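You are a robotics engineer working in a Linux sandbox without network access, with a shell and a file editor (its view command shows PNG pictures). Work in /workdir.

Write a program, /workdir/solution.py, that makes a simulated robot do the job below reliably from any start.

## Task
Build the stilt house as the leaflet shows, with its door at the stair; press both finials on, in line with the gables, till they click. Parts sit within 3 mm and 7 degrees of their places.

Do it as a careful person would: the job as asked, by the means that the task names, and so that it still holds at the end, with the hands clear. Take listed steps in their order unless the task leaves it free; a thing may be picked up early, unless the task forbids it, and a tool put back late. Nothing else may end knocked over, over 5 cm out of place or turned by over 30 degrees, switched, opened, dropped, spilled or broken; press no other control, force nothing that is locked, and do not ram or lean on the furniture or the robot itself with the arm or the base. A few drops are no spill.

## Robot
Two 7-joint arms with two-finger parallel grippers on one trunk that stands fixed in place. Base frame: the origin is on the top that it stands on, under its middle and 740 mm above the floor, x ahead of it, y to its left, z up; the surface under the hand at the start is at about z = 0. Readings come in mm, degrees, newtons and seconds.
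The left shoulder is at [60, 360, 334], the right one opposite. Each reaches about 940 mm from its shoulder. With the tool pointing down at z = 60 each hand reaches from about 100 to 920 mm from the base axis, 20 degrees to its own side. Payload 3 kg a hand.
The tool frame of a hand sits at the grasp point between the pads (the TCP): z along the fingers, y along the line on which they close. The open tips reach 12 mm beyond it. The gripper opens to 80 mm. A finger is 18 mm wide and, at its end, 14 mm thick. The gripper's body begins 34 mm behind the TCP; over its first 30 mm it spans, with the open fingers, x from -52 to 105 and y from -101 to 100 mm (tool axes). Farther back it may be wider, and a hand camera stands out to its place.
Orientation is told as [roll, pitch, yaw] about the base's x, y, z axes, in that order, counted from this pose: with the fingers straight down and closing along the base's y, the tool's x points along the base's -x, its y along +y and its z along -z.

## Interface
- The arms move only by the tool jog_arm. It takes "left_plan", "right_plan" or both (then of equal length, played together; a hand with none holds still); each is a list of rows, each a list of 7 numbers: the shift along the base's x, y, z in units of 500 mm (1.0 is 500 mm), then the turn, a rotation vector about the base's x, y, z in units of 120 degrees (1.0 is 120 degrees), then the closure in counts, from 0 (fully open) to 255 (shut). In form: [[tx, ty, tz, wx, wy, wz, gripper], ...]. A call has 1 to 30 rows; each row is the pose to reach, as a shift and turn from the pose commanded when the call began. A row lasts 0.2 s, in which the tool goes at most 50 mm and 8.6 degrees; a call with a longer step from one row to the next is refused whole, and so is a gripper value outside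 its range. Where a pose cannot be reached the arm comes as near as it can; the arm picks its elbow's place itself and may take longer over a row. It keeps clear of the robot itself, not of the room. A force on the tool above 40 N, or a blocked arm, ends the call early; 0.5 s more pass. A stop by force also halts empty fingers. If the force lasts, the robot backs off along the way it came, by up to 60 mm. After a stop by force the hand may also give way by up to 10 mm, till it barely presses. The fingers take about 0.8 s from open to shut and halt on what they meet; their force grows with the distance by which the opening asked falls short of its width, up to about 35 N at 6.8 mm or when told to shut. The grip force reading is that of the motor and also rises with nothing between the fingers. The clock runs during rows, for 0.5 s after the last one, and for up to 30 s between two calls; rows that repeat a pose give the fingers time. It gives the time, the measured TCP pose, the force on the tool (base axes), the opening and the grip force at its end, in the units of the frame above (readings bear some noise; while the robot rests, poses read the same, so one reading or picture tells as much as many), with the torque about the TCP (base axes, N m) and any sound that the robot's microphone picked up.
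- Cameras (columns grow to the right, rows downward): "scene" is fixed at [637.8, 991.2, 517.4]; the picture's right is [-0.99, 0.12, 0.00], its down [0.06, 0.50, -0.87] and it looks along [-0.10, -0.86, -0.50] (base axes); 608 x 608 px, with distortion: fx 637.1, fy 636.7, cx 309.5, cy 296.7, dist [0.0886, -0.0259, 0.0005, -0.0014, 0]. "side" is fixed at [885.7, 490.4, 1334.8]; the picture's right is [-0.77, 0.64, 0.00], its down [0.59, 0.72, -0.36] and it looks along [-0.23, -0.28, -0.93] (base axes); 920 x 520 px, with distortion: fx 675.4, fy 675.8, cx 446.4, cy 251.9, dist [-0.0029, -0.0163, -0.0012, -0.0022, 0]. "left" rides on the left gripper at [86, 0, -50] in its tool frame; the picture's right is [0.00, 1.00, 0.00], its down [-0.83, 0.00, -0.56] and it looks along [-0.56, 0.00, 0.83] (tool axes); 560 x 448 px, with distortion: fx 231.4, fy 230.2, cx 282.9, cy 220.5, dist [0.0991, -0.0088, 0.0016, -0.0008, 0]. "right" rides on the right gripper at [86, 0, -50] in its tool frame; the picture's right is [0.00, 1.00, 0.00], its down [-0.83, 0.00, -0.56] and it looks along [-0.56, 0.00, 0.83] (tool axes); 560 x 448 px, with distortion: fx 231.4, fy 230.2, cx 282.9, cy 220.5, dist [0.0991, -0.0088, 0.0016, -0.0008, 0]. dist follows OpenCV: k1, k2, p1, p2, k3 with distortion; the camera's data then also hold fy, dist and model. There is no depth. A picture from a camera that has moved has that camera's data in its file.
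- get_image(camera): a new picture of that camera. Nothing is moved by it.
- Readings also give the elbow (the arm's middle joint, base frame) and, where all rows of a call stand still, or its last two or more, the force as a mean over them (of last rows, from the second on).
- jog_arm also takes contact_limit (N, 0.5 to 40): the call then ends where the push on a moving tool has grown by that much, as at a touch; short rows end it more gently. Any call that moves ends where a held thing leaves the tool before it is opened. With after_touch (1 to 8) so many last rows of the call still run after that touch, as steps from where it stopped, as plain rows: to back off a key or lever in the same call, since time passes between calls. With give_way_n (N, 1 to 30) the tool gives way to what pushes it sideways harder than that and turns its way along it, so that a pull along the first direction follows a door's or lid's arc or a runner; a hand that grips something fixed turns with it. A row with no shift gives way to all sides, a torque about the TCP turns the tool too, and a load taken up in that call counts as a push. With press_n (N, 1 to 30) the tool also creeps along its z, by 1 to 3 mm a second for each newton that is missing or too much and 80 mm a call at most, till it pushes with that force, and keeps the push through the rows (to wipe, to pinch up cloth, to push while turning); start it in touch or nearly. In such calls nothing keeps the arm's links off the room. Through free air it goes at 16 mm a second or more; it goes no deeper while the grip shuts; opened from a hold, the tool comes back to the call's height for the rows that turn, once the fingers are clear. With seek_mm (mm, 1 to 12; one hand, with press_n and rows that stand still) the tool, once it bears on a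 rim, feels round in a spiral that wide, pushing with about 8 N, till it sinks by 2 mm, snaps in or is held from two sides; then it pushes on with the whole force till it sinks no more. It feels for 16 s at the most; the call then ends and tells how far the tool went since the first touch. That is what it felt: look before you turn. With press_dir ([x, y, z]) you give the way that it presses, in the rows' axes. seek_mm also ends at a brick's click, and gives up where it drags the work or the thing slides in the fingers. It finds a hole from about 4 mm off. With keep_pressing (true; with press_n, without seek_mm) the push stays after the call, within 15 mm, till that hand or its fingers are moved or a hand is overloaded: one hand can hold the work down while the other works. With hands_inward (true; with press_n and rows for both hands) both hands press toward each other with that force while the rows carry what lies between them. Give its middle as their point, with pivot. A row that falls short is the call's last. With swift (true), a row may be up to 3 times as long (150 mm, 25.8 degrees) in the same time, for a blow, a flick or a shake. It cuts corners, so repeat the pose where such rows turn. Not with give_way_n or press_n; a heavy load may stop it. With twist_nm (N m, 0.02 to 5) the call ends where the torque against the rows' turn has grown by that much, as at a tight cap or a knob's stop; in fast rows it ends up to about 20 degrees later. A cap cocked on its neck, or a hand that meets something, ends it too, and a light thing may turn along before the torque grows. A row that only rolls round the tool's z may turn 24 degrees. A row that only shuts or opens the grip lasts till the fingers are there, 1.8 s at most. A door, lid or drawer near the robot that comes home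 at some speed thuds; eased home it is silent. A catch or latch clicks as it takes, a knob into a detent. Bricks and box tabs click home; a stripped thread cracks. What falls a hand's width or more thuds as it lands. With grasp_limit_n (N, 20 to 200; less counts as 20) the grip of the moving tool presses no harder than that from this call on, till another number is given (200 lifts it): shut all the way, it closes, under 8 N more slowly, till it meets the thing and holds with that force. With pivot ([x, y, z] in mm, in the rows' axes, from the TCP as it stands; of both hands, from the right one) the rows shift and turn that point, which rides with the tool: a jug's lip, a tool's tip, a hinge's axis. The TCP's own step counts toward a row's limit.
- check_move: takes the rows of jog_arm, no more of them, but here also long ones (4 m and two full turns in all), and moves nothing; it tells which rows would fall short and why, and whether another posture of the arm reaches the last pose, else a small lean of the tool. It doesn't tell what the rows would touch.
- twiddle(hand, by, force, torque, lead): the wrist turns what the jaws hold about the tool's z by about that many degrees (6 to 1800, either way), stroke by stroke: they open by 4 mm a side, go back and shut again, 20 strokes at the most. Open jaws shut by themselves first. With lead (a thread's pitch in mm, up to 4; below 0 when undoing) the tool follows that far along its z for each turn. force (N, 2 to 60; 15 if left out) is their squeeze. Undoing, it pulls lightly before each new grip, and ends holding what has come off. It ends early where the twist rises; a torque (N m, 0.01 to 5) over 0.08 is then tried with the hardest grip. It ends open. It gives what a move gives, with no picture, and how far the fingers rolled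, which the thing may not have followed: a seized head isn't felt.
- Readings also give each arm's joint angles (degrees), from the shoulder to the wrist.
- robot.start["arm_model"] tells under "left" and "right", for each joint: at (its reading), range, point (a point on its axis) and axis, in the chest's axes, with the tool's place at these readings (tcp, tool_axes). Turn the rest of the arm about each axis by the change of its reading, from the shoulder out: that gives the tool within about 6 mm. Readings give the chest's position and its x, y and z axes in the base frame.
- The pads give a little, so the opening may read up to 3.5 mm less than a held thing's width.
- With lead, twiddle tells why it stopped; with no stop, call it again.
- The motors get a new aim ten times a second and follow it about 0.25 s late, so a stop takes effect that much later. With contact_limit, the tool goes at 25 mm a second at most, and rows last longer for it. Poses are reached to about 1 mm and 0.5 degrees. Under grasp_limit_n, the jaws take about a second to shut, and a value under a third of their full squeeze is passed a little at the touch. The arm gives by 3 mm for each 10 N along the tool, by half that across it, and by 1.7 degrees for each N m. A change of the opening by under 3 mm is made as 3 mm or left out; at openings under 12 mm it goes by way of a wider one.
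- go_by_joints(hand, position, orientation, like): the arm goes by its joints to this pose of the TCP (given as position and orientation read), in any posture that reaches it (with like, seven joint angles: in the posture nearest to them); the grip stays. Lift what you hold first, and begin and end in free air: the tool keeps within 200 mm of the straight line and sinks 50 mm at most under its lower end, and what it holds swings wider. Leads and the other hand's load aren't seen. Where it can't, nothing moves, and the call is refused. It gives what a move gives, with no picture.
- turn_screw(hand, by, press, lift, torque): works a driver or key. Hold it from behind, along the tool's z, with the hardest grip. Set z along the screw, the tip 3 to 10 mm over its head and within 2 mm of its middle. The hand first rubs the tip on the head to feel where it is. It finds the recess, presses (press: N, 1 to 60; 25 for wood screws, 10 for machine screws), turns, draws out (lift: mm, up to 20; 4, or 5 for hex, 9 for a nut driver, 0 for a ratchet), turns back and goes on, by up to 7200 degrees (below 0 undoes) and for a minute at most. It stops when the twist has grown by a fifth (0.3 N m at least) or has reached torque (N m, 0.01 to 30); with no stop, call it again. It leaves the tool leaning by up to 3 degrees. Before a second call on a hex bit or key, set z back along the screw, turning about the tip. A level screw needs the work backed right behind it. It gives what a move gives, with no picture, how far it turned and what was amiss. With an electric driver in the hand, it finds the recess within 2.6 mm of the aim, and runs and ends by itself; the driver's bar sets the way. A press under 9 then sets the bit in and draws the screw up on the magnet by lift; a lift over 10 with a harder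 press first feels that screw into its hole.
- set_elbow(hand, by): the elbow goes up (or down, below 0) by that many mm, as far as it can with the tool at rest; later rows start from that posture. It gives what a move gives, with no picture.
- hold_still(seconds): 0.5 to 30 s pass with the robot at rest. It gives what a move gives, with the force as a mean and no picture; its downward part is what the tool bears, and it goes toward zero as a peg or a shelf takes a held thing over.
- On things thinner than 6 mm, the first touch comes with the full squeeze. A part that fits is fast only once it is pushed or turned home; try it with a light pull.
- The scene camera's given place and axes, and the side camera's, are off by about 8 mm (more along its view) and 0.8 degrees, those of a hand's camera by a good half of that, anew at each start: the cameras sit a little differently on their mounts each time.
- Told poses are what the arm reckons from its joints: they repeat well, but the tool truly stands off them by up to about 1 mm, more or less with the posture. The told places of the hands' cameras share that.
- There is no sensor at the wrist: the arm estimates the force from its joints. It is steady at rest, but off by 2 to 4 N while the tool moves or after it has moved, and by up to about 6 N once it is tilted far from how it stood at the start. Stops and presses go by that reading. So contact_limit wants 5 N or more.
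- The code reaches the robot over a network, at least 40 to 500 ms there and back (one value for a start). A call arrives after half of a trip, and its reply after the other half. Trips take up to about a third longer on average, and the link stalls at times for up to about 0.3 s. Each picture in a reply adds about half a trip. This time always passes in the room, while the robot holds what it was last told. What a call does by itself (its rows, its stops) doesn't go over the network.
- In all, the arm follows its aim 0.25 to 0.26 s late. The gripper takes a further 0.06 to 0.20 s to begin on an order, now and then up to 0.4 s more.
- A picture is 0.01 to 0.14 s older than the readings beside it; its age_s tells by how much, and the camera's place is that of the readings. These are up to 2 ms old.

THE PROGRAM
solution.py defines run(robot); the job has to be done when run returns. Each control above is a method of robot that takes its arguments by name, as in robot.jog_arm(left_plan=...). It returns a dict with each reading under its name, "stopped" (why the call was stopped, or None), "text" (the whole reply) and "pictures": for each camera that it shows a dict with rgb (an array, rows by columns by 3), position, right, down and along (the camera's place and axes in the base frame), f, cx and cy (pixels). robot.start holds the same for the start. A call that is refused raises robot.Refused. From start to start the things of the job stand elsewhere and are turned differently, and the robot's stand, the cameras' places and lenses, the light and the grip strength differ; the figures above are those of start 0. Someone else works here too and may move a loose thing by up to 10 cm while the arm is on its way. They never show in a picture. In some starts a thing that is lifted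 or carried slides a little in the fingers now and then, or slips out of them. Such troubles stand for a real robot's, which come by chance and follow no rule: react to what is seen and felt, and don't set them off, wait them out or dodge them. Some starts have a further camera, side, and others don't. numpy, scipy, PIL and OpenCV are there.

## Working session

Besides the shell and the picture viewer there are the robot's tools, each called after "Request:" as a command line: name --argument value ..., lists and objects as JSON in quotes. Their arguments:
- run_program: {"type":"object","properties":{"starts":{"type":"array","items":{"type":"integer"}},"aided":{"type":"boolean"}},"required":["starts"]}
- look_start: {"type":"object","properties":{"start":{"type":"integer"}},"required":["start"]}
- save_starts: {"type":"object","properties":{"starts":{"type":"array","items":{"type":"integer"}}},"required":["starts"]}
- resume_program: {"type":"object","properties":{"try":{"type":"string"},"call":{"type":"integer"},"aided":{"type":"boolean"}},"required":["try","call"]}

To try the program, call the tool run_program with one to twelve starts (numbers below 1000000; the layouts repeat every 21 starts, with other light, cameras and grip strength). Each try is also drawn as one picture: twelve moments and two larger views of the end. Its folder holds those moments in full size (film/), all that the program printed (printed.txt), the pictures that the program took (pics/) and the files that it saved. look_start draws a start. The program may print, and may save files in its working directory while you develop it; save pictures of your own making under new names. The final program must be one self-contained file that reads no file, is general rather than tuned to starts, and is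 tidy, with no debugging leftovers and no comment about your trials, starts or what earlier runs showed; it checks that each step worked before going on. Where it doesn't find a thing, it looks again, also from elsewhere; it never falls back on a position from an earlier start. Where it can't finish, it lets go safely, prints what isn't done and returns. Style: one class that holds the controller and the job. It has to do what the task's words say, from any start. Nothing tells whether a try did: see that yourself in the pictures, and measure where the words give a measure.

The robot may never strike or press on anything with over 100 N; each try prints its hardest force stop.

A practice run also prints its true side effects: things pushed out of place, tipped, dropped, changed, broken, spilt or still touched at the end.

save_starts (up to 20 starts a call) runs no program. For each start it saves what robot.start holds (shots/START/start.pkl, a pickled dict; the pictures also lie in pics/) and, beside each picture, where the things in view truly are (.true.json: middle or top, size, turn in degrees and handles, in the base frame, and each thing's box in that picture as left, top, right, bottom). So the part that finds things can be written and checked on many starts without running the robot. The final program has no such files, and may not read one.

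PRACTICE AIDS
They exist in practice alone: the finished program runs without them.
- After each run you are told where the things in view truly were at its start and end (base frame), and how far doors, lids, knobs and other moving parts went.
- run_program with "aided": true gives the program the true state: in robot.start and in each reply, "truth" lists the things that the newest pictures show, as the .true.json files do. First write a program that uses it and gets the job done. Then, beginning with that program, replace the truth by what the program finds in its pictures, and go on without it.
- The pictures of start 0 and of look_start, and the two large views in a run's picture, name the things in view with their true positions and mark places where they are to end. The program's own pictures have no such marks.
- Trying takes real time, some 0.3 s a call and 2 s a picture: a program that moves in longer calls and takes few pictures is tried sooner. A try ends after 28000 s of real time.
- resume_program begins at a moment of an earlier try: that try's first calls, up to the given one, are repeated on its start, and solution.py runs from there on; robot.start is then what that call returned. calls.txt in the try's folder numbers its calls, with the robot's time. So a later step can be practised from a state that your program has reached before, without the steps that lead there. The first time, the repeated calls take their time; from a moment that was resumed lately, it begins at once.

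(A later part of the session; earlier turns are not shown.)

```bash
cd /workdir/dev; python - <<'E'
from ed import *
method('p8','presses','''
    def hookings(self, thing):
        """Arms and tool poses with room to set a corner of shut fingers into a window; the handiest first."""
        things, found = self.standing(thing), []
        turns = np.array([self.spun(yaw) @ self.pose(turn=(roll, lean, 0)) @ self.TOOL_DOWN
                          for yaw in range(0, 360, 15) for lean in (22, -22, 40, -40) for roll in (16, -16)])
        corners = np.einsum("nij,nj->ni", turns[:, :3, :3], -np.sign(turns[:, 2, :3]) * (9, 14, 12))
        for x in thing.shape.hooks:
            tools = turns.copy()
            tools[:, :3, 3] = self.carry(thing.pose, np.array([x, 0, 28])) + (0, 0, 2.5) - corners
            found += [(cost + 0.5 * abs(x), arm, tool) for arm in self.arms.values()
                      for cost, tool in zip(self.awkwardness(arm, tools, 65), tools) if cost < np.inf]
        return [(arm, tool) for _, arm, tool in sorted(found, key=lambda each: each[0])
                if self.lean(tool, thing.pose[:3, 1] * -np.sign(thing.pose[2, 1])) < 55
                and all(self.hand_gap(self.over(tool, height), 0, things, 6) > 3 for height in (0, 12, 30, 60))]
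''')
sub('p8','''        """A way to slide a part to where it can be gripped, with shut fingers pressed on it; or None."""
        presses, things, known = list(itertools.islice(self.presses(thing), 300)), self.standing(thing), {}
        for goal in self.slides(thing)[:15] if presses else []:''','''        """A way to draw a fallen wall or gable by a window to where it can be gripped; or None."""
        hookings, things, known = self.hookings(thing), self.standing(thing), {}
        for goal in self.slides(thing)[:15] if hookings else []:''')
sub('p8','enumerate(presses)','enumerate(hookings)')
sub('p2','step=1.5, symmetry=1, **facts','step=1.5, symmetry=1, hooks=(), **facts')
sub('p2','radius=norm(high - low) / 2, grasps=None,','radius=norm(high - low) / 2, grasps=None, hooks=hooks,')
sub('p2','step=2, colour="teal", symmetry=2,','step=2, colour="teal", symmetry=2, hooks=places,')
sub('p2','step=2, colour="yellow", symmetry=2,','step=2, colour="yellow", symmetry=2, hooks=[0],')
sub('p91','"""Slides a part along with shut fingers pressed on its top, and then looks for it."""','"""Draws a part along with a corner of the shut fingers in its window, and then looks for it."""')
sub('p91','self.raised(tool, -4), 4), contact_limit=6)','self.raised(tool, -7), 4), contact_limit=6)')
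sub('p91','press_n=6, press_dir=[0, 0, -1]):\n                break','press_n=5, press_dir=[0, 0, -1]):\n                break')
sub('p91','''        views = self.two_views(arm)
        self.fit(views, [(self.house(), self.spread((1.5, 1.5, 0.4), (0.02, 0.02, 0.5)))], (5, 3, 2))
''','''        views = self.two_views(arm)
        self.measure_house(views)
''')
sub('p91','''    def both_views(self, arm):''','''    def measure_house(self, views):
        self.fit(views, [(self.house(), self.spread((1.5, 1.5, 0.4), (0.02, 0.02, 0.5)))], (5, 3, 2))

    def both_views(self, arm):''')
sub('p90','''            self.things.append(self.missing.pop(0))
            self.settle(thing)
''','''            self.things.append(self.missing.pop(0))
            self.measure_house(views)
            self.settle(thing)
''')
sub('p90','(norm(shift) > 2.5 or norm(turn) > 6)','(norm(shift) > 3.5 or norm(turn) > 6)')
sub('/workdir/dev/t5.py',"len(list(itertools.islice(b.presses(th),300)))","len(b.hookings(th))")
sub('/workdir/dev/logs.py',"wrap('drag', before=lambda s, t, p: print(","wrap('drag', before=lambda s, t, p: print('  hook z', p.pick.low.tool[2, 3]) or print(")
sub('/workdir/dev/logs.py',"(arm.tool - c)[:3, 3], arm.opening, s.clicked)","(arm.tool - c)[:3, 3], arm.opening, s.clicked, 'z %.1f' % c[2, 3])")
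E
python t5.py 029_start21/cp_212.pkl 029_start24/cp_499.pkl 029_start24/cp_225.pkl 029_start27/cp_297.pkl 029_start29/cp_267.pkl 027_start105/cp_381.pkl 029_start25/cp_264.pkl;  ./build.sh dev "RESUME='029_start21/cp_212 029_start24/cp_499 029_start27/cp_297 029_start29/cp_267 027_start105/cp_381'\nMAIN=go_on\nSTEPS=1"
```

```text
029_start21/cp_212.pkl window wall [ 535.  -100.    16.7] None 12 0.651691198348999
direct False
4.08752179145813
right [522.4 -91.4  37. ] [ 522.4 -121.4   37. ] 27.202941017470877 120 120
029_start24/cp_499.pkl gable [591.5 -32.8  19.3] None 108 0.46414613723754883
direct False
7.764607191085815
right [578.1 -18.3  39.6] [458.1 -18.3  39.6] 27.202941017470863 40 40
029_start24/cp_225.pkl window wall [585.4 -20.6  29.5] None 0 0.5837843418121338
direct False
1.1424179077148438
029_start27/cp_297.pkl gable [ 446.2 -110.1   58.6] None 26 0.12883615493774414
direct True
029_start29/cp_267.pkl door wall [682.1  43.   15.9] None 78 0.38491272926330566
direct False
2.1826400756835938
right [698.1  86.9  38.5] [698.1  -3.1  25. ] 27.202941017470863 140 50
027_start105/cp_381.pkl gable [490.   -6.5  21.2] None 6 0.26374101638793945
direct False
1.6355295181274414
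029_start25/cp_264.pkl door wall [647.8 -87.   12.4] None 454 0.9237496852874756
direct False
3.512979745864868
right [647.6 -40.8  30.3] [677.6 -40.8  20.5] 27.202941017470888 40 50
```

Request:
resume_program --try "029_start21" --call 212

```text
start 21: the program ran to its end; ended at 543 s after 66 calls; force stops 0; side effects: none; picture: runs/031_start21/film.png
truly, at the start (base frame, mm): garden board middle [557.0, 97.0, 9.0], turned -162.0 degrees; stilt middle [592.0, -245.0, 42.0], turned 90.0 degrees; stilt middle [544.0, -245.0, 42.0], turned 90.0 degrees; stilt middle [496.0, -245.0, 42.0], turned 90.0 degrees; stilt middle [448.0, -245.0, 42.0], turned 90.0 degrees; house floor middle [618.0, 347.0, 18.0], turned 59.0 degrees; window wall middle [558.0, -110.0, 37.0], turned 90.0 degrees; door wall middle [613.0, -110.0, 37.0], turned 90.0 degrees; gable middle [503.0, -110.0, 58.0], turned 90.0 degrees; gable middle [448.0, -110.0, 58.0], turned 90.0 degrees; tiled stair middle [703.0, 481.0, 29.0], turned 53.0 degrees; model jar middle [622.0, 570.0, 17.0], turned -62.0 degrees; house roof middle [447.0, 314.0, 45.0], turned 90.0 degrees; crossed finial middle [426.0, 436.0, 8.0], turned -115.0 degrees; crossed finial middle [316.0, 353.0, 8.0], turned 172.0 degrees; leaflet middle [224.0, 53.0, 133.0], turned 102.0 degrees
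truly, at the end (base frame, mm): garden board middle [557.0, 98.0, 9.0], turned -161.0 degrees; stilt middle [613.0, 70.0, 42.0], turned 109.0 degrees; stilt middle [530.0, 42.0, 42.0], turned 109.0 degrees; stilt middle [599.0, 110.0, 42.0], turned 19.0 degrees; stilt middle [516.0, 82.0, 42.0], turned -161.0 degrees; house floor middle [565.0, 76.0, 84.0], turned 19.0 degrees; window wall middle [576.0, 42.0, 95.0], turned -161.0 degrees; door wall middle [613.0, -110.0, 37.0], turned 90.0 degrees; gable middle [497.0, -110.0, 58.0], turned 90.0 degrees; gable middle [448.0, -110.0, 58.0], turned 90.0 degrees; tiled stair middle [703.0, 481.0, 29.0], turned 53.0 degrees; model jar middle [622.0, 570.0, 17.0], turned -62.0 degrees; house roof middle [447.0, 314.0, 45.0], turned 90.0 degrees; crossed finial middle [426.0, 436.0, 8.0], turned -115.0 degrees; crossed finial middle [316.0, 353.0, 8.0], turned 172.0 degrees; leaflet middle [224.0, 53.0, 133.0], turned 102.0 degrees
Trying again: the window wall had to be drawn out.
END clock 542 cpu 18 real 169 calls 66
MISHAPS [('window wall', 1)] OPEN ['door wall', 'gable', 'gable', 'jar', 'stair', 'roof', 'finial', 'finial']
```

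```bash
cd /workdir; grep -v "find level\|  check" runs/031_start21/log.txt | cut -c1-130 | head -30; cd dev; python calls.py 031_start21 7 11 | cut -c1-150
```

```text
== window wall 5 @call 3 t=406
  hook z 37.01035430249739
 [3] drag window wall from [ 535.  -100.    16.7] by [  0. -30.   0.]
 plan right c0 w0 lean 27/27 open 0/0
 [6] confirm m0.92 [-0.3  0.   0.9] [-0.   0.   0.2]
   [8] jog_arm stopped=stopped in row 19 (right hand): the force on the tool changed by as much as was asked; the commanded pose n
 press 5 F [-1.4  2.9  5.5] [  0.1 -29.4  -1.7] 0.0 False z 36.4
 [10] MISS window wall by lose m0.92 at [ 537.  -130.    14.4] 
Trying again: the window wall had to be drawn out.
  [18] best place window wall m0.89 views 3 [ 534.9 -124.9   16.3] [-1.0, -0.01, -0.0]
  [23] best place window wall m0.86 views 5 [ 534.9 -125.1   16.7] [-1.0, -0.01, -0.01]
== window wall 5 @call 23 t=450
 plan right c131 w50 lean 20/20 open 66/66
 [29] confirm m0.92 [-0.   0.8  1.2] [-0.  0. -0.]
 [34] load m0.90/0.79 s1 [-0.1 -0.  -0.1] [ 0.3 -0.4  0.6] base None vis [388]
 [34] hand over right w50 > w5
 [43] load m0.70/0.75 s2 [ 0.4 -0.  -1.4] [ 0.1 -0.1  0.1] base None vis [120, 388]
 [50] load m0.72/0.78 s1 [ 0.1 -0.7 -0.5] [ 1.5  0.1 -0. ] base None vis [139, 410]
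 [57] load m0.69/0.87 s3 [-0.6  1.4  2.1] [-1.4  0.3  0.5] base [ 0.2 -0.8  0.1] [0.1 0.1 0.1] vis [138, 365]
 [60] load m0.65/0.86 s1 [ 0.  -0.2 -0. ] [ 0.1  0.  -0.1] base [ 0.   0.1 -0.1] [ 0.1  0.  -0. ] vis [139, 384]
 lower -0.3 F [-1.2 -0.6  3.2] off [ 0.3 -0.2 -0.3]
 [66] seat m0.83 [-0.3  0.3 -0.1] [ 0.2 -0.1 -0. ]
END clock 542 cpu 18 real 169 calls 66
MISHAPS [('window wall', 1)] OPEN ['door wall', 'gable', 'gable', 'jar', 'stair', 'roof', 'finial', 'finial']
7 jog_ r 1  t416 [535.  -97.7 154.9] [17. 22. 18.] F [-2.7  1.7 -0.6] w0.0 g28  
8 jog_ r 19 {'contact_limit': 6} t422 [524.5 -93.1  36.6] [17. 22. 18.] F [-0.7  0.4 -0.4] w0.0 g28 stopped in row 19 (right hand): the force on the t
9 jog_ r 14 {'press_n': 5, 'press_dir': [0, 0, -1]} t426 [ 524.6 -122.5   34.9] [17. 21. 18.] F [-1.4  2.9  5.5] w0.0 g29  
10 jog_ r 9  t428 [ 537.1 -128.9  149.9] [17. 21. 18.] F [-0.9 -0.6 -0.9] w0.0 g28  
11 jog_ r 2  t430 [ 536.9 -128.8  170.7] [17. 22. 18.] F [-1.7 -0.1  0. ] w0.0 g28  
```

```bash
cd /workdir/dev; python - <<'E'
from ed import *
sub('p8','''        turns = np.array([self.spun(yaw) @ self.pose(turn=(roll, lean, 0)) @ self.TOOL_DOWN
                          for yaw in range(0, 360, 15) for lean in (22, -22, 40, -40) for roll in (16, -16)])
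''','''        turns = np.array([self.pose(turn=(0, 0, yaw)) @ self.pose(turn=(roll, lean, 0)) @ self.TOOL_DOWN
                          for yaw in range(0, 360, 15) for lean in (-56, -38, -20, 20, 38, 56)
                          for roll in (-28, -13, 13, 28)])
''')
sub('p8','self.pose(turn=(0, 0, yaw)) @ self.pose(turn=(roll','self.spun(yaw) @ self.pose(turn=(roll')
sub('p8','''                if self.lean(tool, thing.pose[:3, 1] * -np.sign(thing.pose[2, 1])) < 55''','''                if abs(tool[:3, 2] @ thing.pose[:3, 1]) > 0.45''')
E
python t5.py 029_start21/cp_212.pkl 029_start24/cp_499.pkl 029_start24/cp_225.pkl 029_start27/cp_330.pkl 029_start29/cp_267.pkl 027_start105/cp_381.pkl 027_start105/cp_170.pkl 029_start25/cp_264.pkl; python t6.py 029_start24/cp_225.pkl | cut -c1-600; python - <<'E'
from rp import *
ims=[];L=[]
for run,ns in (('029_start24',(214,217,225)),('027_start105',(374,378,381))):
  run,R,SN=records(run)
  for n in ns:
    for m in range(n,n+4):
        name,kw,rep=R[m]
        if name=='get_image' and str(m) not in L: ims.append(cv2.resize(decode(rep)['pictures'][kw['camera']]['rgb'],None,fx=.8,fy=.8,interpolation=cv2.INTER_AREA)); L.append(str(m)); break
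mosaic(ims[:6],'/workdir/v/a.png',cols=3,labels=L[:6])
E
```

```text
029_start21/cp_212.pkl window wall [ 535.  -100.    16.7] None 12 1.404069185256958
direct False
5.370274782180786
right [523.1 -95.   38.5] [ 523.1 -125.    38.5] 34.4093010681705 120 120
029_start24/cp_499.pkl gable [591.5 -32.8  19.3] None 184 0.7550177574157715
direct False
7.792438268661499
right [575.6 -17.4  38.9] [455.6 -17.4  38.9] 23.85372088375314 40 40
029_start24/cp_225.pkl window wall [585.4 -20.6  29.5] None 4 1.2311012744903564
direct False
3.5337307453155518
029_start27/cp_330.pkl gable [673.1 -65.    9.6] None 148 0.4545750617980957
direct False
1.6041443347930908
right [660.1 -45.9  31.1] [ 660.1 -165.9   31.1] 23.853720883753155 50 40
029_start29/cp_267.pkl door wall [682.1  43.   15.9] None 152 0.6891875267028809
direct False
6.430273056030273
left [686.5  17.   30.1] [686.5 -13.   30.1] 23.853720883753127 140 120
027_start105/cp_381.pkl gable [490.   -6.5  21.2] None 12 0.5606188774108887
direct False
2.18607234954834
027_start105/cp_170.pkl window wall [ 579.6 -116.4   19.1] None 16 1.5040760040283203
direct False
5.927069425582886
right [ 590.  -141.9   38.8] [ 575.  -167.9   38.8] 23.85372088375314 90 130
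029_start25/cp_264.pkl door wall [647.8 -87.   12.4] None 758 1.4802324771881104
direct False
4.53224778175354
right [654.7 -61.2  29.7] [684.7 -61.2  19.8] 23.85372088375314 50 50
[564.   1.  30.] -; [559.  -6.  30.] -; [556. -13.  30.] -; [527.  -5.  30.] -; [555. -21.  30.] -; 
```

View /workdir/v/a.png

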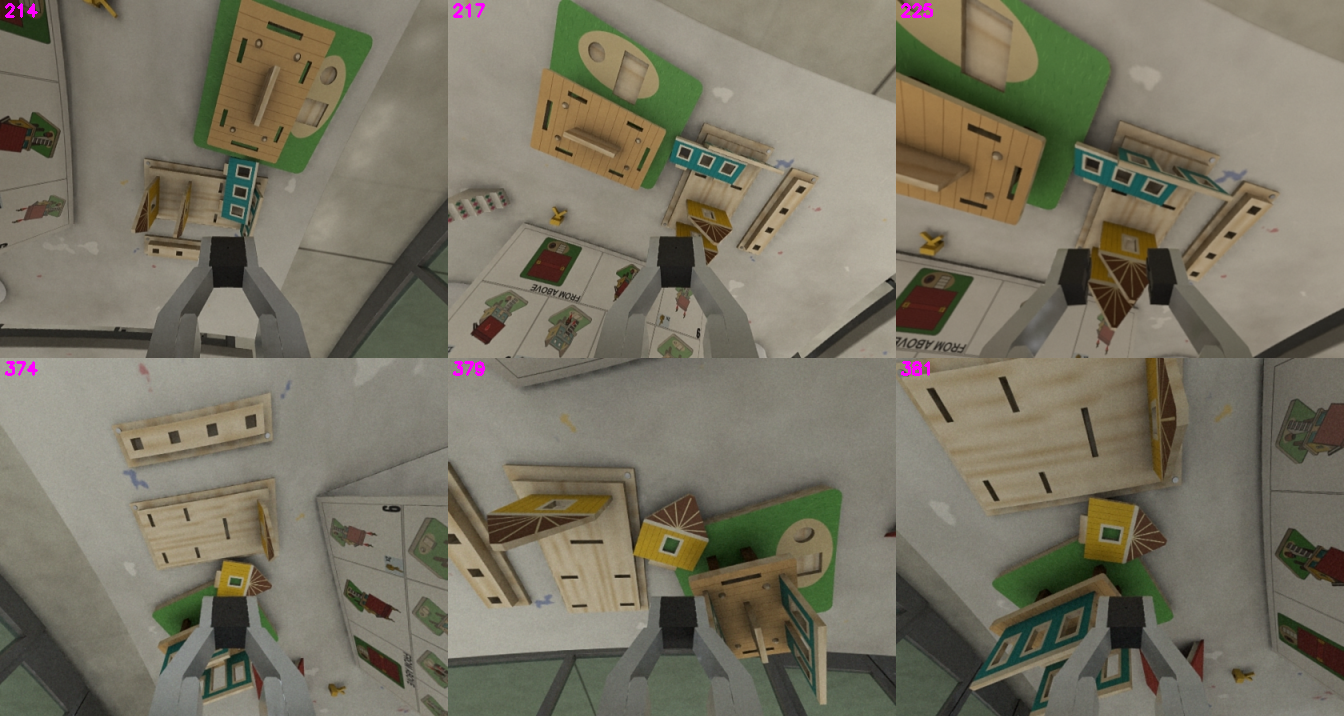

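```bash
cd /workdir/dev; cat fake.py
```

```text
"""kinematic stand-in: plans the whole job on a saved layout without pictures"""
import sys; sys.path.insert(0,'/workdir/dev'); sys.path.insert(0,'/tmp')
from off import *
from scipy.spatial import ConvexHull
from scipy.spatial.transform import Rotation
import json,traceback
def layout(s):
    th={}
    for f in sum([glob.glob(f'/workdir/shots/{k}/pics/*.true.json') for k in (s+21,s)],[]):
        for t in json.load(open(f))['things']:
            key=[k for k in th if k[0]==t['name'] and norm(np.subtract(k[1],t['centre']))<10]
            th[key[0] if key else (t['name'],tuple(t['centre']))]=t
    b=B(NS(Refused=KeyError,start=pickle.load(open(f'/workdir/shots/{s}/start.pkl','rb')))); b.things=[true_thing(b,t) for t in th.values()]
    for h,a in b.arms.items(): b.make_view(a,b.robot.start['pictures'][h])
    P=np.vstack([b.carry(t.pose,t.shape.corners)[:,:2] for t in b.things]); b.table=P.min(0),P.max(0)
    for r in b.RACKS: b.add_rack(r)
    if not any(t.kind=='leaflet' for t in b.things): b.things.append(b.make_thing('leaflet',b.pose(*({10:((230,62,0),(0,0,4))}.get(s) or ((225,50,0),(0,0,0))))))
    b.board=b.of_kind('board')[0]
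    return b
def faked(b,log):
    b.rowcount=0
    def jog(arm,poses,**k):
        b.rowcount+=len(poses)+3
        st=b.follow(arm,poses)
        if st is None: log.append(f'!reach {arm.name}'); return False
        if poses: arm.tool,arm.joints=poses[-1],st[-1].joints
        arm.opening=80*(1-arm.closure/255) if arm.closure<255 else arm.width if arm.load else b.width
        if arm.load: arm.load.pose=arm.tool@arm.grasp
        g=b.gap_between(arm,b.other(arm))
        if g<5 and not b.passing: log.append(f'!arms {g:.0f}')
        if k.get('press_n',0)>3: b.clicked=True
        return True
    b.jog=jog
    def cp(arm,j): arm.joints=j; b.rowcount+=13; b.resets+=1; return True
    b.change_posture=cp; b.resets=0
    park=b.park; b.parks=0
    def pk(arm): b.parks+=1; park(arm)
    b.park=pk
    def look(arm): arm.view=b.changed(b.imagined_view(arm,b.other(arm)),tool=arm.tool); return arm.view
    b.look=look; b.fit=lambda *a,**k:None; b.merit=lambda *a,**k:0.9; b.search_about=lambda *a,**k:0.9; b.take_stock=lambda:None
    grip=b.grip; close=b.close_on
    def co(arm,t,g,poses): b.width=g.width; return close(arm,t,g,poses)
    b.close_on=co; ho=b.hand_over
    def h(plan): log.append(f'PASS {plan.first.arm.name[0]} w{plan.first.grasp.width}>{plan.second.grasp.width} leans {b.lean(plan.giving.near.tool,(0,0,-1)):.0f}/{b.lean(plan.taking.near.tool,(0,0,-1)):.0f}'); b.passing=True; ho(plan); b.passing=False
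    b.hand_over=h; b.passing=False
    def seek(t): log.append('SEEK'); t.pose=t.last; return []
    b.seek=seek; miss=b.miss
    def m(t): t.last=t.pose; miss(t)
    b.miss=m; b.check_things=lambda *a:None
    def g(t,p):
        grip(t,p); a,c=p.pick.low,p.place.low
        log.append(f"{t.kind[:4]} {p.arm.name[0]} {b.lean(a.tool,(0,0,-1)):.0f}/{b.lean(c.tool,(0,0,-1)):.0f} c{p.cost:.0f}"+''.join(f' g{x:.0f}' for x in [min(b.hand_gap(e.tool,e.opening,b.standing(t)) for e in(a,c))] if x<8))
    b.grip=g
    lower=b.lower
    def l(arm,goal,entry):
        if len(b.free_spots(arm.load))>=0: log[-1]+=' v%d/%d'%tuple(b.visible_edges(a.view,arm.load,b.things)[3].sum() for a in(arm,b.other(arm)))
        return lower(arm,goal,entry)
    b.lower=l
    pd=b.put_down
    def p(plan): pd(plan); log[-1]+=f' ASIDE'
    b.put_down=p
if __name__=='__main__':
    for s in map(int,sys.argv[1:]):
        b=layout(s); log=[]; faked(b,log); t0=time.time()
        try: b.build(); b.clear_hands()
        except Exception as e: log.append('FAIL '+(str(e) if isinstance(e,RuntimeError) else traceback.format_exc()))
        print(s,f'{time.time()-t0:.0f}s {b.rowcount*.2:.0f}s r{b.resets} p{b.parks}','; '.join(l for l in log if not (l[:6] in('stil r','gabl r','floo l','roof l','wind r','door r') and ' g' not in l and '/0 ' not in l[-6:]+' ' and 'ASIDE' not in l)),flush=True)
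```

```bash
cd /workdir/dev; cat > fake2.py <<'E'
"""fake2.py seeds|cp..: kinematic recovery from a fallen state"""
from fake import *
import rp, io, contextlib
from scipy.optimize import minimize
np.set_printoptions(precision=0,suppress=True)
ORDER={'stilt':(0,1,2,3),'window wall':(5,),'door wall':(6,),'gable':(7,8),'floor':(4,),'jar':(9,),'stair':(10,),'roof':(11,),'finial':(12,13)}
def fallen(seed,kinds):
    rng=np.random.default_rng(seed); b=layout(seed%21); b.seats=b.make_seats(); b.make_seats=lambda:b.seats
    kind=kinds[rng.integers(len(kinds))]; n=rng.choice(ORDER[kind])
    for seat in b.seats[:n]:
        t=b.candidates(seat)[0]; t.pose=b.home(seat); t.seat=seat; seat.clicked=True
    th=b.candidates(b.seats[n])[0]; a,z=b.middle(th),b.home(b.seats[n])[:3,3]; others=b.standing(th); pts=th.shape.cloud.T[::6]; pts=np.vstack([pts,th.shape.corners])-th.shape.middle
    xs=np.mgrid[250:760:2,-400:760:2].reshape(2,-1).T.astype(float); near=norm(xs-(a+z)[:2]/2,axis=1)<norm(a-z)/2+250; H=np.zeros(len(xs))
    H[near]=np.maximum(0,1e4*(1-b.free_share(np.array([*(a+z)[:2]/2,1e4]),b.on_plane(xs[near],0),others))); H=H.reshape(255,-1)
    while True:
        spot=(a+(z-a)*rng.uniform(0,1))[:2]+rng.normal(size=2)*55
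        if b.from_edge(spot)<20 or spot[0]<330: continue
        R0=(b.spun(rng.uniform(0,360))@b.fallen_rests(th.shape,1)[0])[:3,:3] if kind not in('window wall','door wall','gable','stilt') else (b.spun(rng.uniform(0,360))@b.pose(turn=(90,0,0)))[:3,:3]
        def f(v):
            P=pts@(Rotation.from_rotvec([v[0],v[1],0]).as_matrix()@R0).T; ij=np.clip(((P[:,:2]+spot-(250,-400))/2).round().astype(int),0,np.array(H.shape)-1)
            return (H[ij[:,0],ij[:,1]]-P[:,2]).max()
        r=minimize(f,[0,0],method='Nelder-Mead',options=dict(initial_simplex=[[0,0],[.15,0],[0,.15]]))
        T=np.eye(4); T[:3,:3]=Rotation.from_rotvec([*r.x,0]).as_matrix()@R0; T[:3,3]=(*spot,r.fun)-T[:3,:3]@th.shape.middle
        if r.fun<(32 if th.shape.half.min()<7 else 75) and (norm(r.x)<0.6 or th.shape.half.min()>7): break
    th.pose,th.astray=T,True
    for arm in b.arms.values():
        st=b.stance(arm,b.pose((480,440*np.sign(arm.points[0,1]),320))@b.TOOL_DOWN); arm.tool,arm.joints=st.tool,st.joints
    return b
def recover(b,name):
    log=[]; faked(b,log); t0=time.time(); b.width=0
    stray=[t for t in b.things if t.astray and not t.seat]; head=' '.join(f'{t.kind[:6]} {b.middle(t)}' for t in stray)
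    def drag(t,plan):
        b.approach(plan); shift=(plan.place.low.tool-plan.pick.low.tool)[:3,3]; log.append(f'DRAG {shift}')
        goal=b.moved(b.laid_flat(t),shift*(1,1,0)); t.pose=goal if b.overlap(t,b.raised(goal,1),b.standing(t))==0 else b.moved(t.pose,shift)
        plan.arm.tool,plan.arm.joints=plan.place.top.tool,plan.place.top.joints; b.lose(t,'drawn')
    b.drag=drag; cn=b.clear_neighbour
    b.clear_neighbour=lambda *a:cn(*a) and (log.append('NEIGH') or True)
    try:
        with contextlib.redirect_stdout(io.StringIO()):
            while any(not t.seat for t in stray) and b.open_seats(): b.work_on(b.open_seats()[0])
        r='ok'
    except Exception as e: r='FAIL '+(str(e) if isinstance(e,RuntimeError) else traceback.format_exc())
    print(name,head,r,f'{time.time()-t0:.0f}s','; '.join(l.split(' v')[0] for l in log if l!='SEEK' and 'PASS' not in l)[:150],flush=True)
if __name__=='__main__':
    kinds=__import__('os').environ.get('KINDS','stilt,window wall,door wall,gable,gable').split(',')
    for a in sys.argv[1:]:
        if a.isdigit(): b=fallen(int(a),kinds)
        else: b=rp.from_cp(f'/workdir/runs/{a}.pkl'); b.things+=b.missing; b.missing=[]
        recover(b,a)
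E
export OMP_NUM_THREADS=1 OPENBLAS_NUM_THREADS=1; echo 027_start105/cp_381 029_start24/cp_225 029_start28/cp_61 029_start30/cp_63 $(seq 0 39) | tr ' ' '\n' | timeout 560 xargs -P2 -n4 python fake2.py 2>&1 | cut -c1-200
```

```text
027_start105/cp_381 gable [490.  -6.  21.] FAIL the gable cannot be gripped 5s 
029_start24/cp_225 window [585. -21.  30.] ok 10s gabl l 0/0 c11; NEIGH; DRAG [-90.   0.   0.]; wind l 23/23 c132
0 gable [499. -59.  19.] ok 19s DRAG [174.  47. -17.]; gabl r 0/0 c98
1 door w [612. -75.  19.] ok 3s door r 9/9 c70 g3
029_start28/cp_61 stilt [ 545. -115.   21.] ok 16s stil r 0/0 c12; stil r 0/0 c28; stil r 0/0 c12; gabl l 0/0 c18; NEIGH; wind l 0/0 c29 g8; NEIGH; stil r 2/2 c162 g4
2 gable [ 526. -193.   19.] ok 12s gabl r 0/0 c13; gabl r 2/2 c143 g3
029_start30/cp_63 stilt [ 583. -188.   14.] ok 8s stil r 0/0 c6; stil r 0/0 c19; stil r 0/0 c10; stil r 9/9 c33
4 gable [486. -15.  13.] ok 4s gabl r 9/9 c128 g6
3 gable [543. -60.  18.] ok 12s gabl l 0/0 c11; DRAG [-106.  106.  -16.]; gabl r 0/0 c112
8 gable [493. -29.  11.] ok 5s gabl l 0/0 c19; gabl r 13/13 c165 g2
9 door w [ 643. -150.   15.] ok 4s door r 23/23 c50 g5
5 gable [441. -65.  19.] ok 14s DRAG [  0. -90.   0.]; gabl r 2/2 c119 g5
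10 gable [390. -52.  16.] ok 5s DRAG [29. -8.  0.]; gabl r 14/14 c130
6 door w [621. -34.  23.] ok 5s DRAG [ 78. -45. -20.]; door r 10/10 c34
11 stilt [472.  91.  24.] ok 4s stil r 30/60 c137 g5
7 gable [385.  31.  26.] FAIL the gable cannot be gripped 4s 
16 door w [ 641. -125.   15.] ok 3s door r 14/14 c39
12 gable [ 485. -118.   30.] ok 6s gabl l 0/0 c18; gabl r 17/17 c151 g3
17 gable [ 436. -150.   18.] FAIL the gable cannot be gripped 5s 
13 gable [588. 143.  20.] ok 9s gabl l 0/0 c100 g7
18 gable [484. -31.  20.] ok 16s DRAG [174.  47. -18.]; gabl r 0/0 c16; gabl r 10/10 c154 g5
19 door w [504.  41.  20.] ok 5s door r 12/12 c77 g3
20 gable [590. -24.  20.] ok 3s gabl r 0/0 c8; gabl r 2/2 c150 g2
21 window [ 564. -165.   18.] ok 6s door l 0/0 c26 g8; NEIGH; wind r 4/4 c126 g5
22 gable [594. 201.  13.] ok 8s gabl l 0/0 c18; DRAG [ 30.   0. -11.]; gabl l 0/0 c97
23 stilt [669.  69.  24.] ok 5s stil l 20/20 c37 g7
24 window [507.  37.  15.] ok 6s DRAG [-78.  45. -13.]; wind r 10/10 c129
25 door w [664. -52.   5.] ok 3s door r 4/4 c150
26 gable [502. -65.  20.] ok 4s gabl r 0/0 c2; gabl r 1/1 c149 g2
27 stilt [ 591. -201.   14.] ok 3s stil r 10/10 c23; stil r 33/50 c129 g6
14 stilt [663. -30.   6.] FAIL the stilt cannot be gripped 60s 
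28 gable [465. -87.  18.] ok 3s gabl r 0/0 c144 g3
15 gable [500. -36.  20.] ok 2s gabl r 2/2 c153 g2
32 gable [428.   5.  20.] ok 7s gabl l 0/0 c18; NEIGH; gabl r 10/10 c156 g3
29 gable [ 522. -108.   18.] ok 13s gabl l 0/0 c19; gabl r 0/0 c144 g3
30 stilt [511.  78.  24.] ok 3s stil l 20/70 c116 g6
31 door w [ 592. -151.   12.] ok 3s door r 22/22 c82 g3
33 gable [482.  -3.  16.] ok 11s gabl r 29/29 c149
34 stilt [623.  41.   6.] ok 12s stil r 0/0 c12; stil r 0/0 c25; stil r 0/0 c11; door l 0/0 c27 g8; NEIGH; stil r 0/0 c140 g8
36 window [539. -30.  20.] ok 16s door l 0/0 c26 g8; NEIGH; DRAG [116. -31.   0.]; wind r 20/20 c124 g7
37 stilt [470.  24.  24.] ok 5s stil l 10/10 c84 g2
35 stilt [667. -33.  15.] ok 12s stil r 0/0 c23; stil r 0/0 c14; door l 0/0 c29 g8; NEIGH; stil r 5/5 c38 g5
38 window [572. -56.  19.] ok 8s DRAG [-29.  -8.   0.]; wind l 11/11 c157 g3
39 gable [510. -49.  20.] ok 9s gabl r 2/2 c150 g2
```

```bash
cd /workdir/dev; cat > top.py <<'E'
"""top.py seeds|cp..: plan view of fallen states"""
from fake2 import *
def top(b,s=1.6):
    th=[t for t in b.things if t.astray and not t.seat][0]; c=b.middle(th)[:2]; im=np.full((480,480,3),255,np.uint8)
    px=lambda P:np.int32(240+(c-P[:,:2])[:,::-1]*s*0.8)
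    for t in sorted(b.things,key=lambda t:b.middle(t)[2]):
        P=b.carry(t.pose,t.shape.edges[:,:3]); col=(255,0,0) if t is th else (0,0,0)
        for p,z in zip(px(P),P[:,2]): cv2.circle(im,tuple(map(int,p)),0,col if t is th else (0,int(max(0,200-2*z)),int(min(255,2*z))),-1)
    cv2.rectangle(im,*[tuple(map(int,p)) for p in px(np.array(b.table))],(150,150,150),1)
    return im
if __name__=='__main__':
    ims=[]; kinds=__import__('os').environ.get('KINDS','stilt,window wall,door wall,gable,gable').split(',')
    for a in sys.argv[1:]:
        if a.isdigit(): b=fallen(int(a),kinds)
        else: b=rp.from_cp(f'/workdir/runs/{a}.pkl'); b.things+=b.missing; b.missing=[]
        ims.append(top(b)); th=[t for t in b.things if t.astray and not t.seat][0]
        print(a,'headroom',b.has_headroom(th,th.pose),'hookings',len(b.hookings(th)),'slides',[(b.carry(g,th.shape.middle)-b.middle(th)).round().tolist() for g in b.slides(th)[:5]])
    mosaic(ims,'/workdir/v/a.png',cols=min(4,len(ims)),labels=sys.argv[1:])
E
python top.py 7 17 14 027_start105/cp_381
```

```text
7 headroom True hookings 22 slides []
17 headroom True hookings 384 slides []
14 headroom True hookings 0 slides [[15.0, -26.0, -0.0], [8.0, -29.0, -0.0], [21.0, -21.0, -0.0], [26.0, -15.0, -0.0], [30.0, -52.0, -0.0]]
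027_start105/cp_381 headroom False hookings 12 slides [[-130.0, 75.0, -19.0], [180.0, -0.0, -19.0], [210.0, -0.0, -19.0], [-127.0, 127.0, -19.0], [-120.0, 0.0, 0.0]]
```

View /workdir/v/a.png

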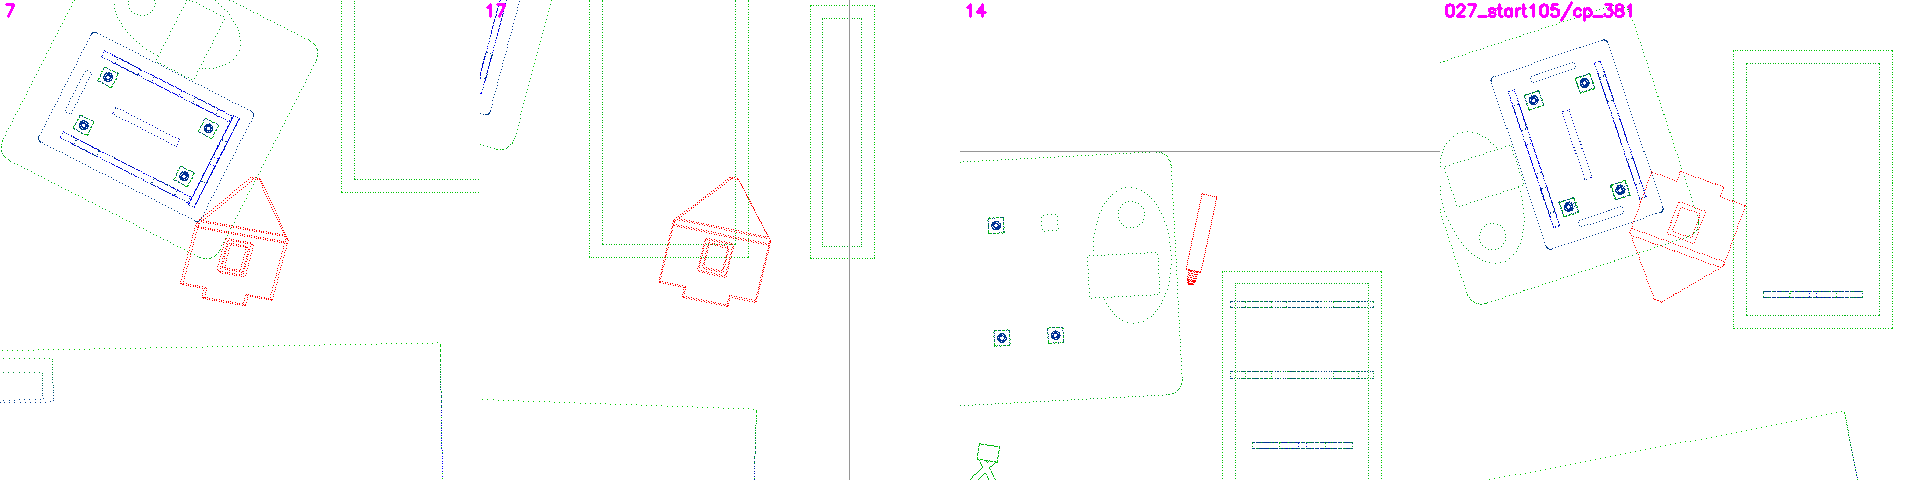

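```bash
cd /workdir/dev; cat > t8.py <<'E'
"""why a lying part cannot be picked"""
from fake2 import *
import collections
def why(b,th):
    print(th.kind,b.middle(th),'normal',th.pose[:3,1].round(2).tolist(),'lowest %.1f'%b.lowest(th),'headroom',b.has_headroom(th,th.pose))
    C=collections.Counter(); things=b.standing(th)
    for g in b.grasps(th.shape):
        tool=th.pose@g.tool; lean=b.lean(tool,(0,0,-1))
        if lean>65: continue
        key=(g.width,)
        if b.least(b.hand_boxes(10),tool,2)<=-1: C[key+('table0',)]+=1; continue
        c,o=b.room_at(th,th.pose,g,(4,7,10),False)
        if not o:
            gaps=[(min(b.hand_gap(b.over(tool,h),g.width+8,[t],10) for h in (0,12,30,60)),t.kind) for t in things]
            m=min(gaps); C[key+('table' if m[0]==0 and max(gaps)[0]==0 else m[1] if m[0]<2 else 'own',)]+=1; continue
        ok=[bool(b.access(a,th,th.pose,g,o)) for a in b.arms.values()]
        C[key+('OK' if any(ok) else 'no access' if any(b.stance(a,tool) for a in b.arms.values()) else 'no stance',)]+=1
    print('  ',sorted(C.items()))
def load(a):
    kinds=__import__('os').environ.get('KINDS','stilt,window wall,door wall,gable,gable').split(',')
    if a.isdigit(): return fallen(int(a),kinds)
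    b=rp.from_cp(f'/workdir/runs/{a}.pkl'); b.things+=b.missing; b.missing=[]; return b
if __name__=='__main__':
  for a in sys.argv[1:]:
    b=load(a); th=[t for t in b.things if t.astray and not t.seat][0]; why(b,th)
E
python - <<'E'
from t8 import *
for a in ('7','17','14'):
    b=load(a); th=[t for t in b.things if t.astray and not t.seat][0]; why(b,th)
    if a=='14': continue
    p=th.pose; flat=b.laid_flat(th)
    for sh in ((0,-60,0),(0,-120,0),(-30,-30,0)) if a=='7' else ((-60,0,0),(-60,60,0)):
        th.pose=b.moved(flat,sh); why(b,th)
E
```

```text
gable [385.  31.  26.] normal [-0.27, -0.36, 0.89] lowest 0.0 headroom True
   [((5, 'table0'), 32), ((36, 'leaflet'), 12), ((36, 'table0'), 4)]
gable [385. -29.   3.] normal [0.0, 0.0, 1.0] lowest 0.0 headroom True
   [((36, 'leaflet'), 8), ((36, 'no access'), 4), ((36, 'table0'), 4)]
gable [385. -89.   3.] normal [0.0, 0.0, 1.0] lowest 0.0 headroom True
   [((36, 'leaflet'), 12), ((36, 'table0'), 4)]
gable [355.   1.   3.] normal [0.0, 0.0, 1.0] lowest 0.0 headroom True
   [((36, 'leaflet'), 12), ((36, 'table0'), 4)]
gable [ 436. -150.   18.] normal [-0.24, -0.1, 0.96] lowest 0.0 headroom True
   [((36, 'leaflet'), 3), ((36, 'table'), 3), ((36, 'table0'), 10)]
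gable [ 376. -150.    2.] normal [0.0, 0.0, 1.0] lowest -0.0 headroom True
   [((36, 'leaflet'), 12), ((36, 'table0'), 4)]
gable [376. -90.   2.] normal [0.0, 0.0, 1.0] lowest -0.0 headroom True
   [((36, 'leaflet'), 12), ((36, 'table0'), 4)]
stilt [663. -30.   6.] normal [0.0, -0.0, 1.0] lowest 0.0 headroom True
   [((12, 'board'), 128), ((12, 'table'), 24), ((12, 'table0'), 234), ((71, 'board'), 12), ((71, 'table'), 6), ((71, 'table0'), 34)]
```

```bash
cd /workdir/dev; python - <<'E'
from ed import *
method('p8','slides','''
    def slides(self, thing):
        """Shifts by which a part is free to slide to where it can be gripped; the handiest first.

        It may slide on and off the board or rack that it lies on, but not onto another one.
        """
        things, flat, found = self.standing(thing), self.laid_flat(thing), []
        ledges = [each for each in things if each.kind in ("board", *self.RACKS)]
        below = [each for each in ledges if self.overlap(thing, self.raised(thing.pose, -3), [each]) > 3]
        checks = [(self.raised(pose, 4), self.without(others, below))
                  for pose, others in ((thing.pose, things), (flat, ledges))]
        allowed = [self.overlap(thing, *check) for check in checks]
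        margin = min(30, self.from_edge(self.middle(thing)[:2]) - 1)
        for heading in range(0, 360, 15):
            for length in range(5, 211, 5):
                shift = length * self.spun(heading)[:3, 0]
                overlaps = [self.overlap(thing, self.moved(pose, shift), others) for pose, others in checks]
                if np.greater(overlaps, allowed).any() or self.from_edge((self.middle(thing) + shift)[:2]) < margin:
                    break
                if length % 30 == 0:
                    part = self.changed(thing, pose=self.moved(flat, shift))
                    level = self.levels(self.carry(part.pose, part.shape.cloud.T[::4]), below).max()
                    tipping = level - self.levels(self.middle(part)[None], below)[0]
                    part.pose = self.raised(part.pose, level)
                    with self.supposing([thing], part.pose):
                        plan = self.plan_move(thing, [part.pose])
                    if plan:
                        found.append((plan.cost + 0.4 * length + 3 * level + 6 * tipping,
                                      self.middle(part) - self.middle(thing)))
        return [shift for _, shift in sorted(found, key=lambda each: each[0])]
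''')
method('p8','plan_drag','''
    def plan_drag(self, thing):
        """A way to draw a fallen wall or gable by a window to where it can be gripped; or None.

        If the hand has no room to go all the way, it goes a part of it.
        """
        hookings, things, known = self.hookings(thing), self.standing(thing), {}
        shifts = self.slides(thing)[:15] if hookings else []
        for shift in shifts + [length * self.unit(shift) for length in (50, 25) for shift in shifts]:
            for k, (arm, tool) in enumerate(hookings):
                poses = self.line(tool, self.moved(tool, shift * (1, 1, 0)), 10) + [self.moved(tool, shift)]
                if all(self.hand_gap(pose, 0, things, 6) > 3 for pose in poses[::-1]):
                    grasp = Record(tool=inv(thing.pose) @ tool, width=0)
                    start = self.once(known, k, self.access, arm, thing, thing.pose, grasp, 0)
                    end = start and self.access(arm, thing, self.moved(thing.pose, shift), grasp, 0)
                    if end and self.keeps_to(start.low, [end.low]):
                        return Record(arm=arm, grasp=grasp, pick=start, place=end, cost=0)
        return None
''')
sub('p8','''    def laid_flat(self, thing):''','''    def levels(self, points, things):
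        """The heights of the tops of things, or else of the table, over the places of some points."""
        shares = self.free_share(points.mean(axis=0) + (0, 0, 1e4), points * (1, 1, 0), things)
        return np.maximum(0, 1e4 * (1 - shares))

    def laid_flat(self, thing):''')
method('p90','landed','''
    def landed(self, thing):
        """The pose of a part that has sunk straight down onto what is below it."""
        points = self.carry(thing.pose, thing.shape.cloud.T[::4])
        return self.raised(thing.pose, -max(0, (points[:, 2] - self.levels(points, self.standing(thing))).min()))
''')
sub('p8','[(thing.pose, (4, 7, 10))] * picking','[(thing.pose, (2.5, 4, 7, 10))] * picking')
sub('p2','''                               + [((0, 0, 35.5), (0, 0, 1), 71, (7, 10))])''','''                               + [((x, y, 35.5), (0, 0, 1), 71, (7, 10))
                                  for x, y in [(0, 0), *self.oval(0, 0, 6, 4)]])''')
sub('/workdir/dev/top.py',"[(b.carry(g,th.shape.middle)-b.middle(th)).round().tolist() for g in b.slides(th)[:5]]","[g.round().tolist() for g in b.slides(th)[:5]]")
sub('/workdir/dev/fake2.py',"t.pose=goal if b.overlap(t,b.raised(goal,1),b.standing(t))==0 else b.moved(t.pose,shift)","t.pose=b.raised(goal,b.levels(b.carry(goal,t.shape.cloud.T[::4]),[x for x in b.things if x.kind in('board',*b.RACKS)]).max())")
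E
export OMP_NUM_THREADS=1 OPENBLAS_NUM_THREADS=1; echo 027_start105/cp_381 7 17 14 $(seq 40 119) | tr ' ' '\n' | timeout 570 xargs -P2 -n4 python fake2.py > /tmp/f.txt 2>&1;  grep -c " ok " /tmp/f.txt; grep -v " ok " /tmp/f.txt | cut -c1-200; head -4 /tmp/f.txt
```

```text
78
027_start105/cp_381 gable [490.  -6.  21.] FAIL the gable cannot be gripped 5s DRAG [25.  0. -3.]
7 gable [385.  31.  26.] FAIL the gable cannot be gripped 5s 
47 stilt [ 416. -155.    8.] FAIL the stilt cannot be gripped 4s stil r 10/10 c10
58 door w [416.  10.  18.] FAIL the door wall cannot be gripped 9s 
74 stilt [526. -86.  22.] FAIL the stilt cannot be gripped 48s wind l 10/10 c33; NEIGH; gabl l 0/0 c18; NEIGH; stil l 0/0 c175 g6; wind l 0/0 c0; NEIGH; wind l 0/0 c0; NEIGH; wind l 0/0 c0; NEIGH; win
77 stilt [ 479. -127.   23.] FAIL the stilt cannot be gripped 59s gabl l 10/10 c26; NEIGH; wind l 10/10 c36; NEIGH; jar l 0/0 c2; NEIGH; door r 0/0 c21 g8; NEIGH; door l 0/0 c2; NEIGH; fini l 10/10 c2
027_start105/cp_381 gable [490.  -6.  21.] FAIL the gable cannot be gripped 5s DRAG [25.  0. -3.]
40 door w [481.  82.  20.] ok 9s DRAG [60.  0. -0.]; door r 0/0 c131
7 gable [385.  31.  26.] FAIL the gable cannot be gripped 5s 
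41 gable [487. -81.  18.] ok 2s gabl r 0/0 c143 g3
```

```bash
cd /workdir/dev; python top.py 47 58 74 77 | cut -c1-200; python t8.py 47 58 74 77
```

```text
47 headroom True hookings 0 slides [[-8.0, -29.0, -2.0], [-15.0, -26.0, -2.0], [-16.0, -58.0, -2.0], [-21.0, -21.0, -2.0], [-31.0, 116.0, -2.0]]
58 headroom True hookings 4 slides [[0.0, 210.0, 2.0]]
74 headroom True hookings 0 slides [[-15.0, 26.0, -0.0], [-8.0, 29.0, -0.0], [0.0, 30.0, -0.0], [8.0, 29.0, -0.0], [0.0, -90.0, -0.0]]
77 headroom False hookings 0 slides [[0.0, -60.0, -1.0], [16.0, -58.0, -1.0]]
stilt [ 416. -155.    8.] normal [-0.38, 0.08, 0.92] lowest 0.0 headroom True
   [((12, 'leaflet'), 46), ((12, 'table'), 2), ((12, 'table0'), 338), ((71, 'gable'), 39), ((71, 'leaflet'), 13), ((71, 'table'), 12), ((71, 'table0'), 126), ((71, 'wall rack'), 6)]
door wall [416.  10.  18.] normal [-0.13, -0.2, 0.97] lowest 3.8 headroom True
   [((11, 'leaflet'), 24), ((50, 'leaflet'), 62), ((50, 'table'), 20), ((50, 'table0'), 14), ((58, 'leaflet'), 111), ((58, 'table'), 16), ((58, 'table0'), 33)]
stilt [526. -86.  22.] normal [0.0, -0.0, 1.0] lowest 15.9 headroom True
   [((12, 'board'), 30), ((12, 'door wall'), 168), ((12, 'gable'), 95), ((12, 'table0'), 93), ((71, 'board'), 4), ((71, 'door wall'), 49), ((71, 'gable'), 89), ((71, 'table0'), 54)]
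stilt [ 479. -127.   23.] normal [-0.21, -0.16, 0.96] lowest 15.8 headroom False
   [((12, 'board'), 4), ((12, 'door wall'), 2), ((12, 'gable'), 235), ((12, 'leaflet'), 46), ((12, 'table0'), 99), ((71, 'board'), 1), ((71, 'door wall'), 13), ((71, 'gable'), 123), ((71, 'leaflet'), 12), ((71, 'table0'), 47)]
```

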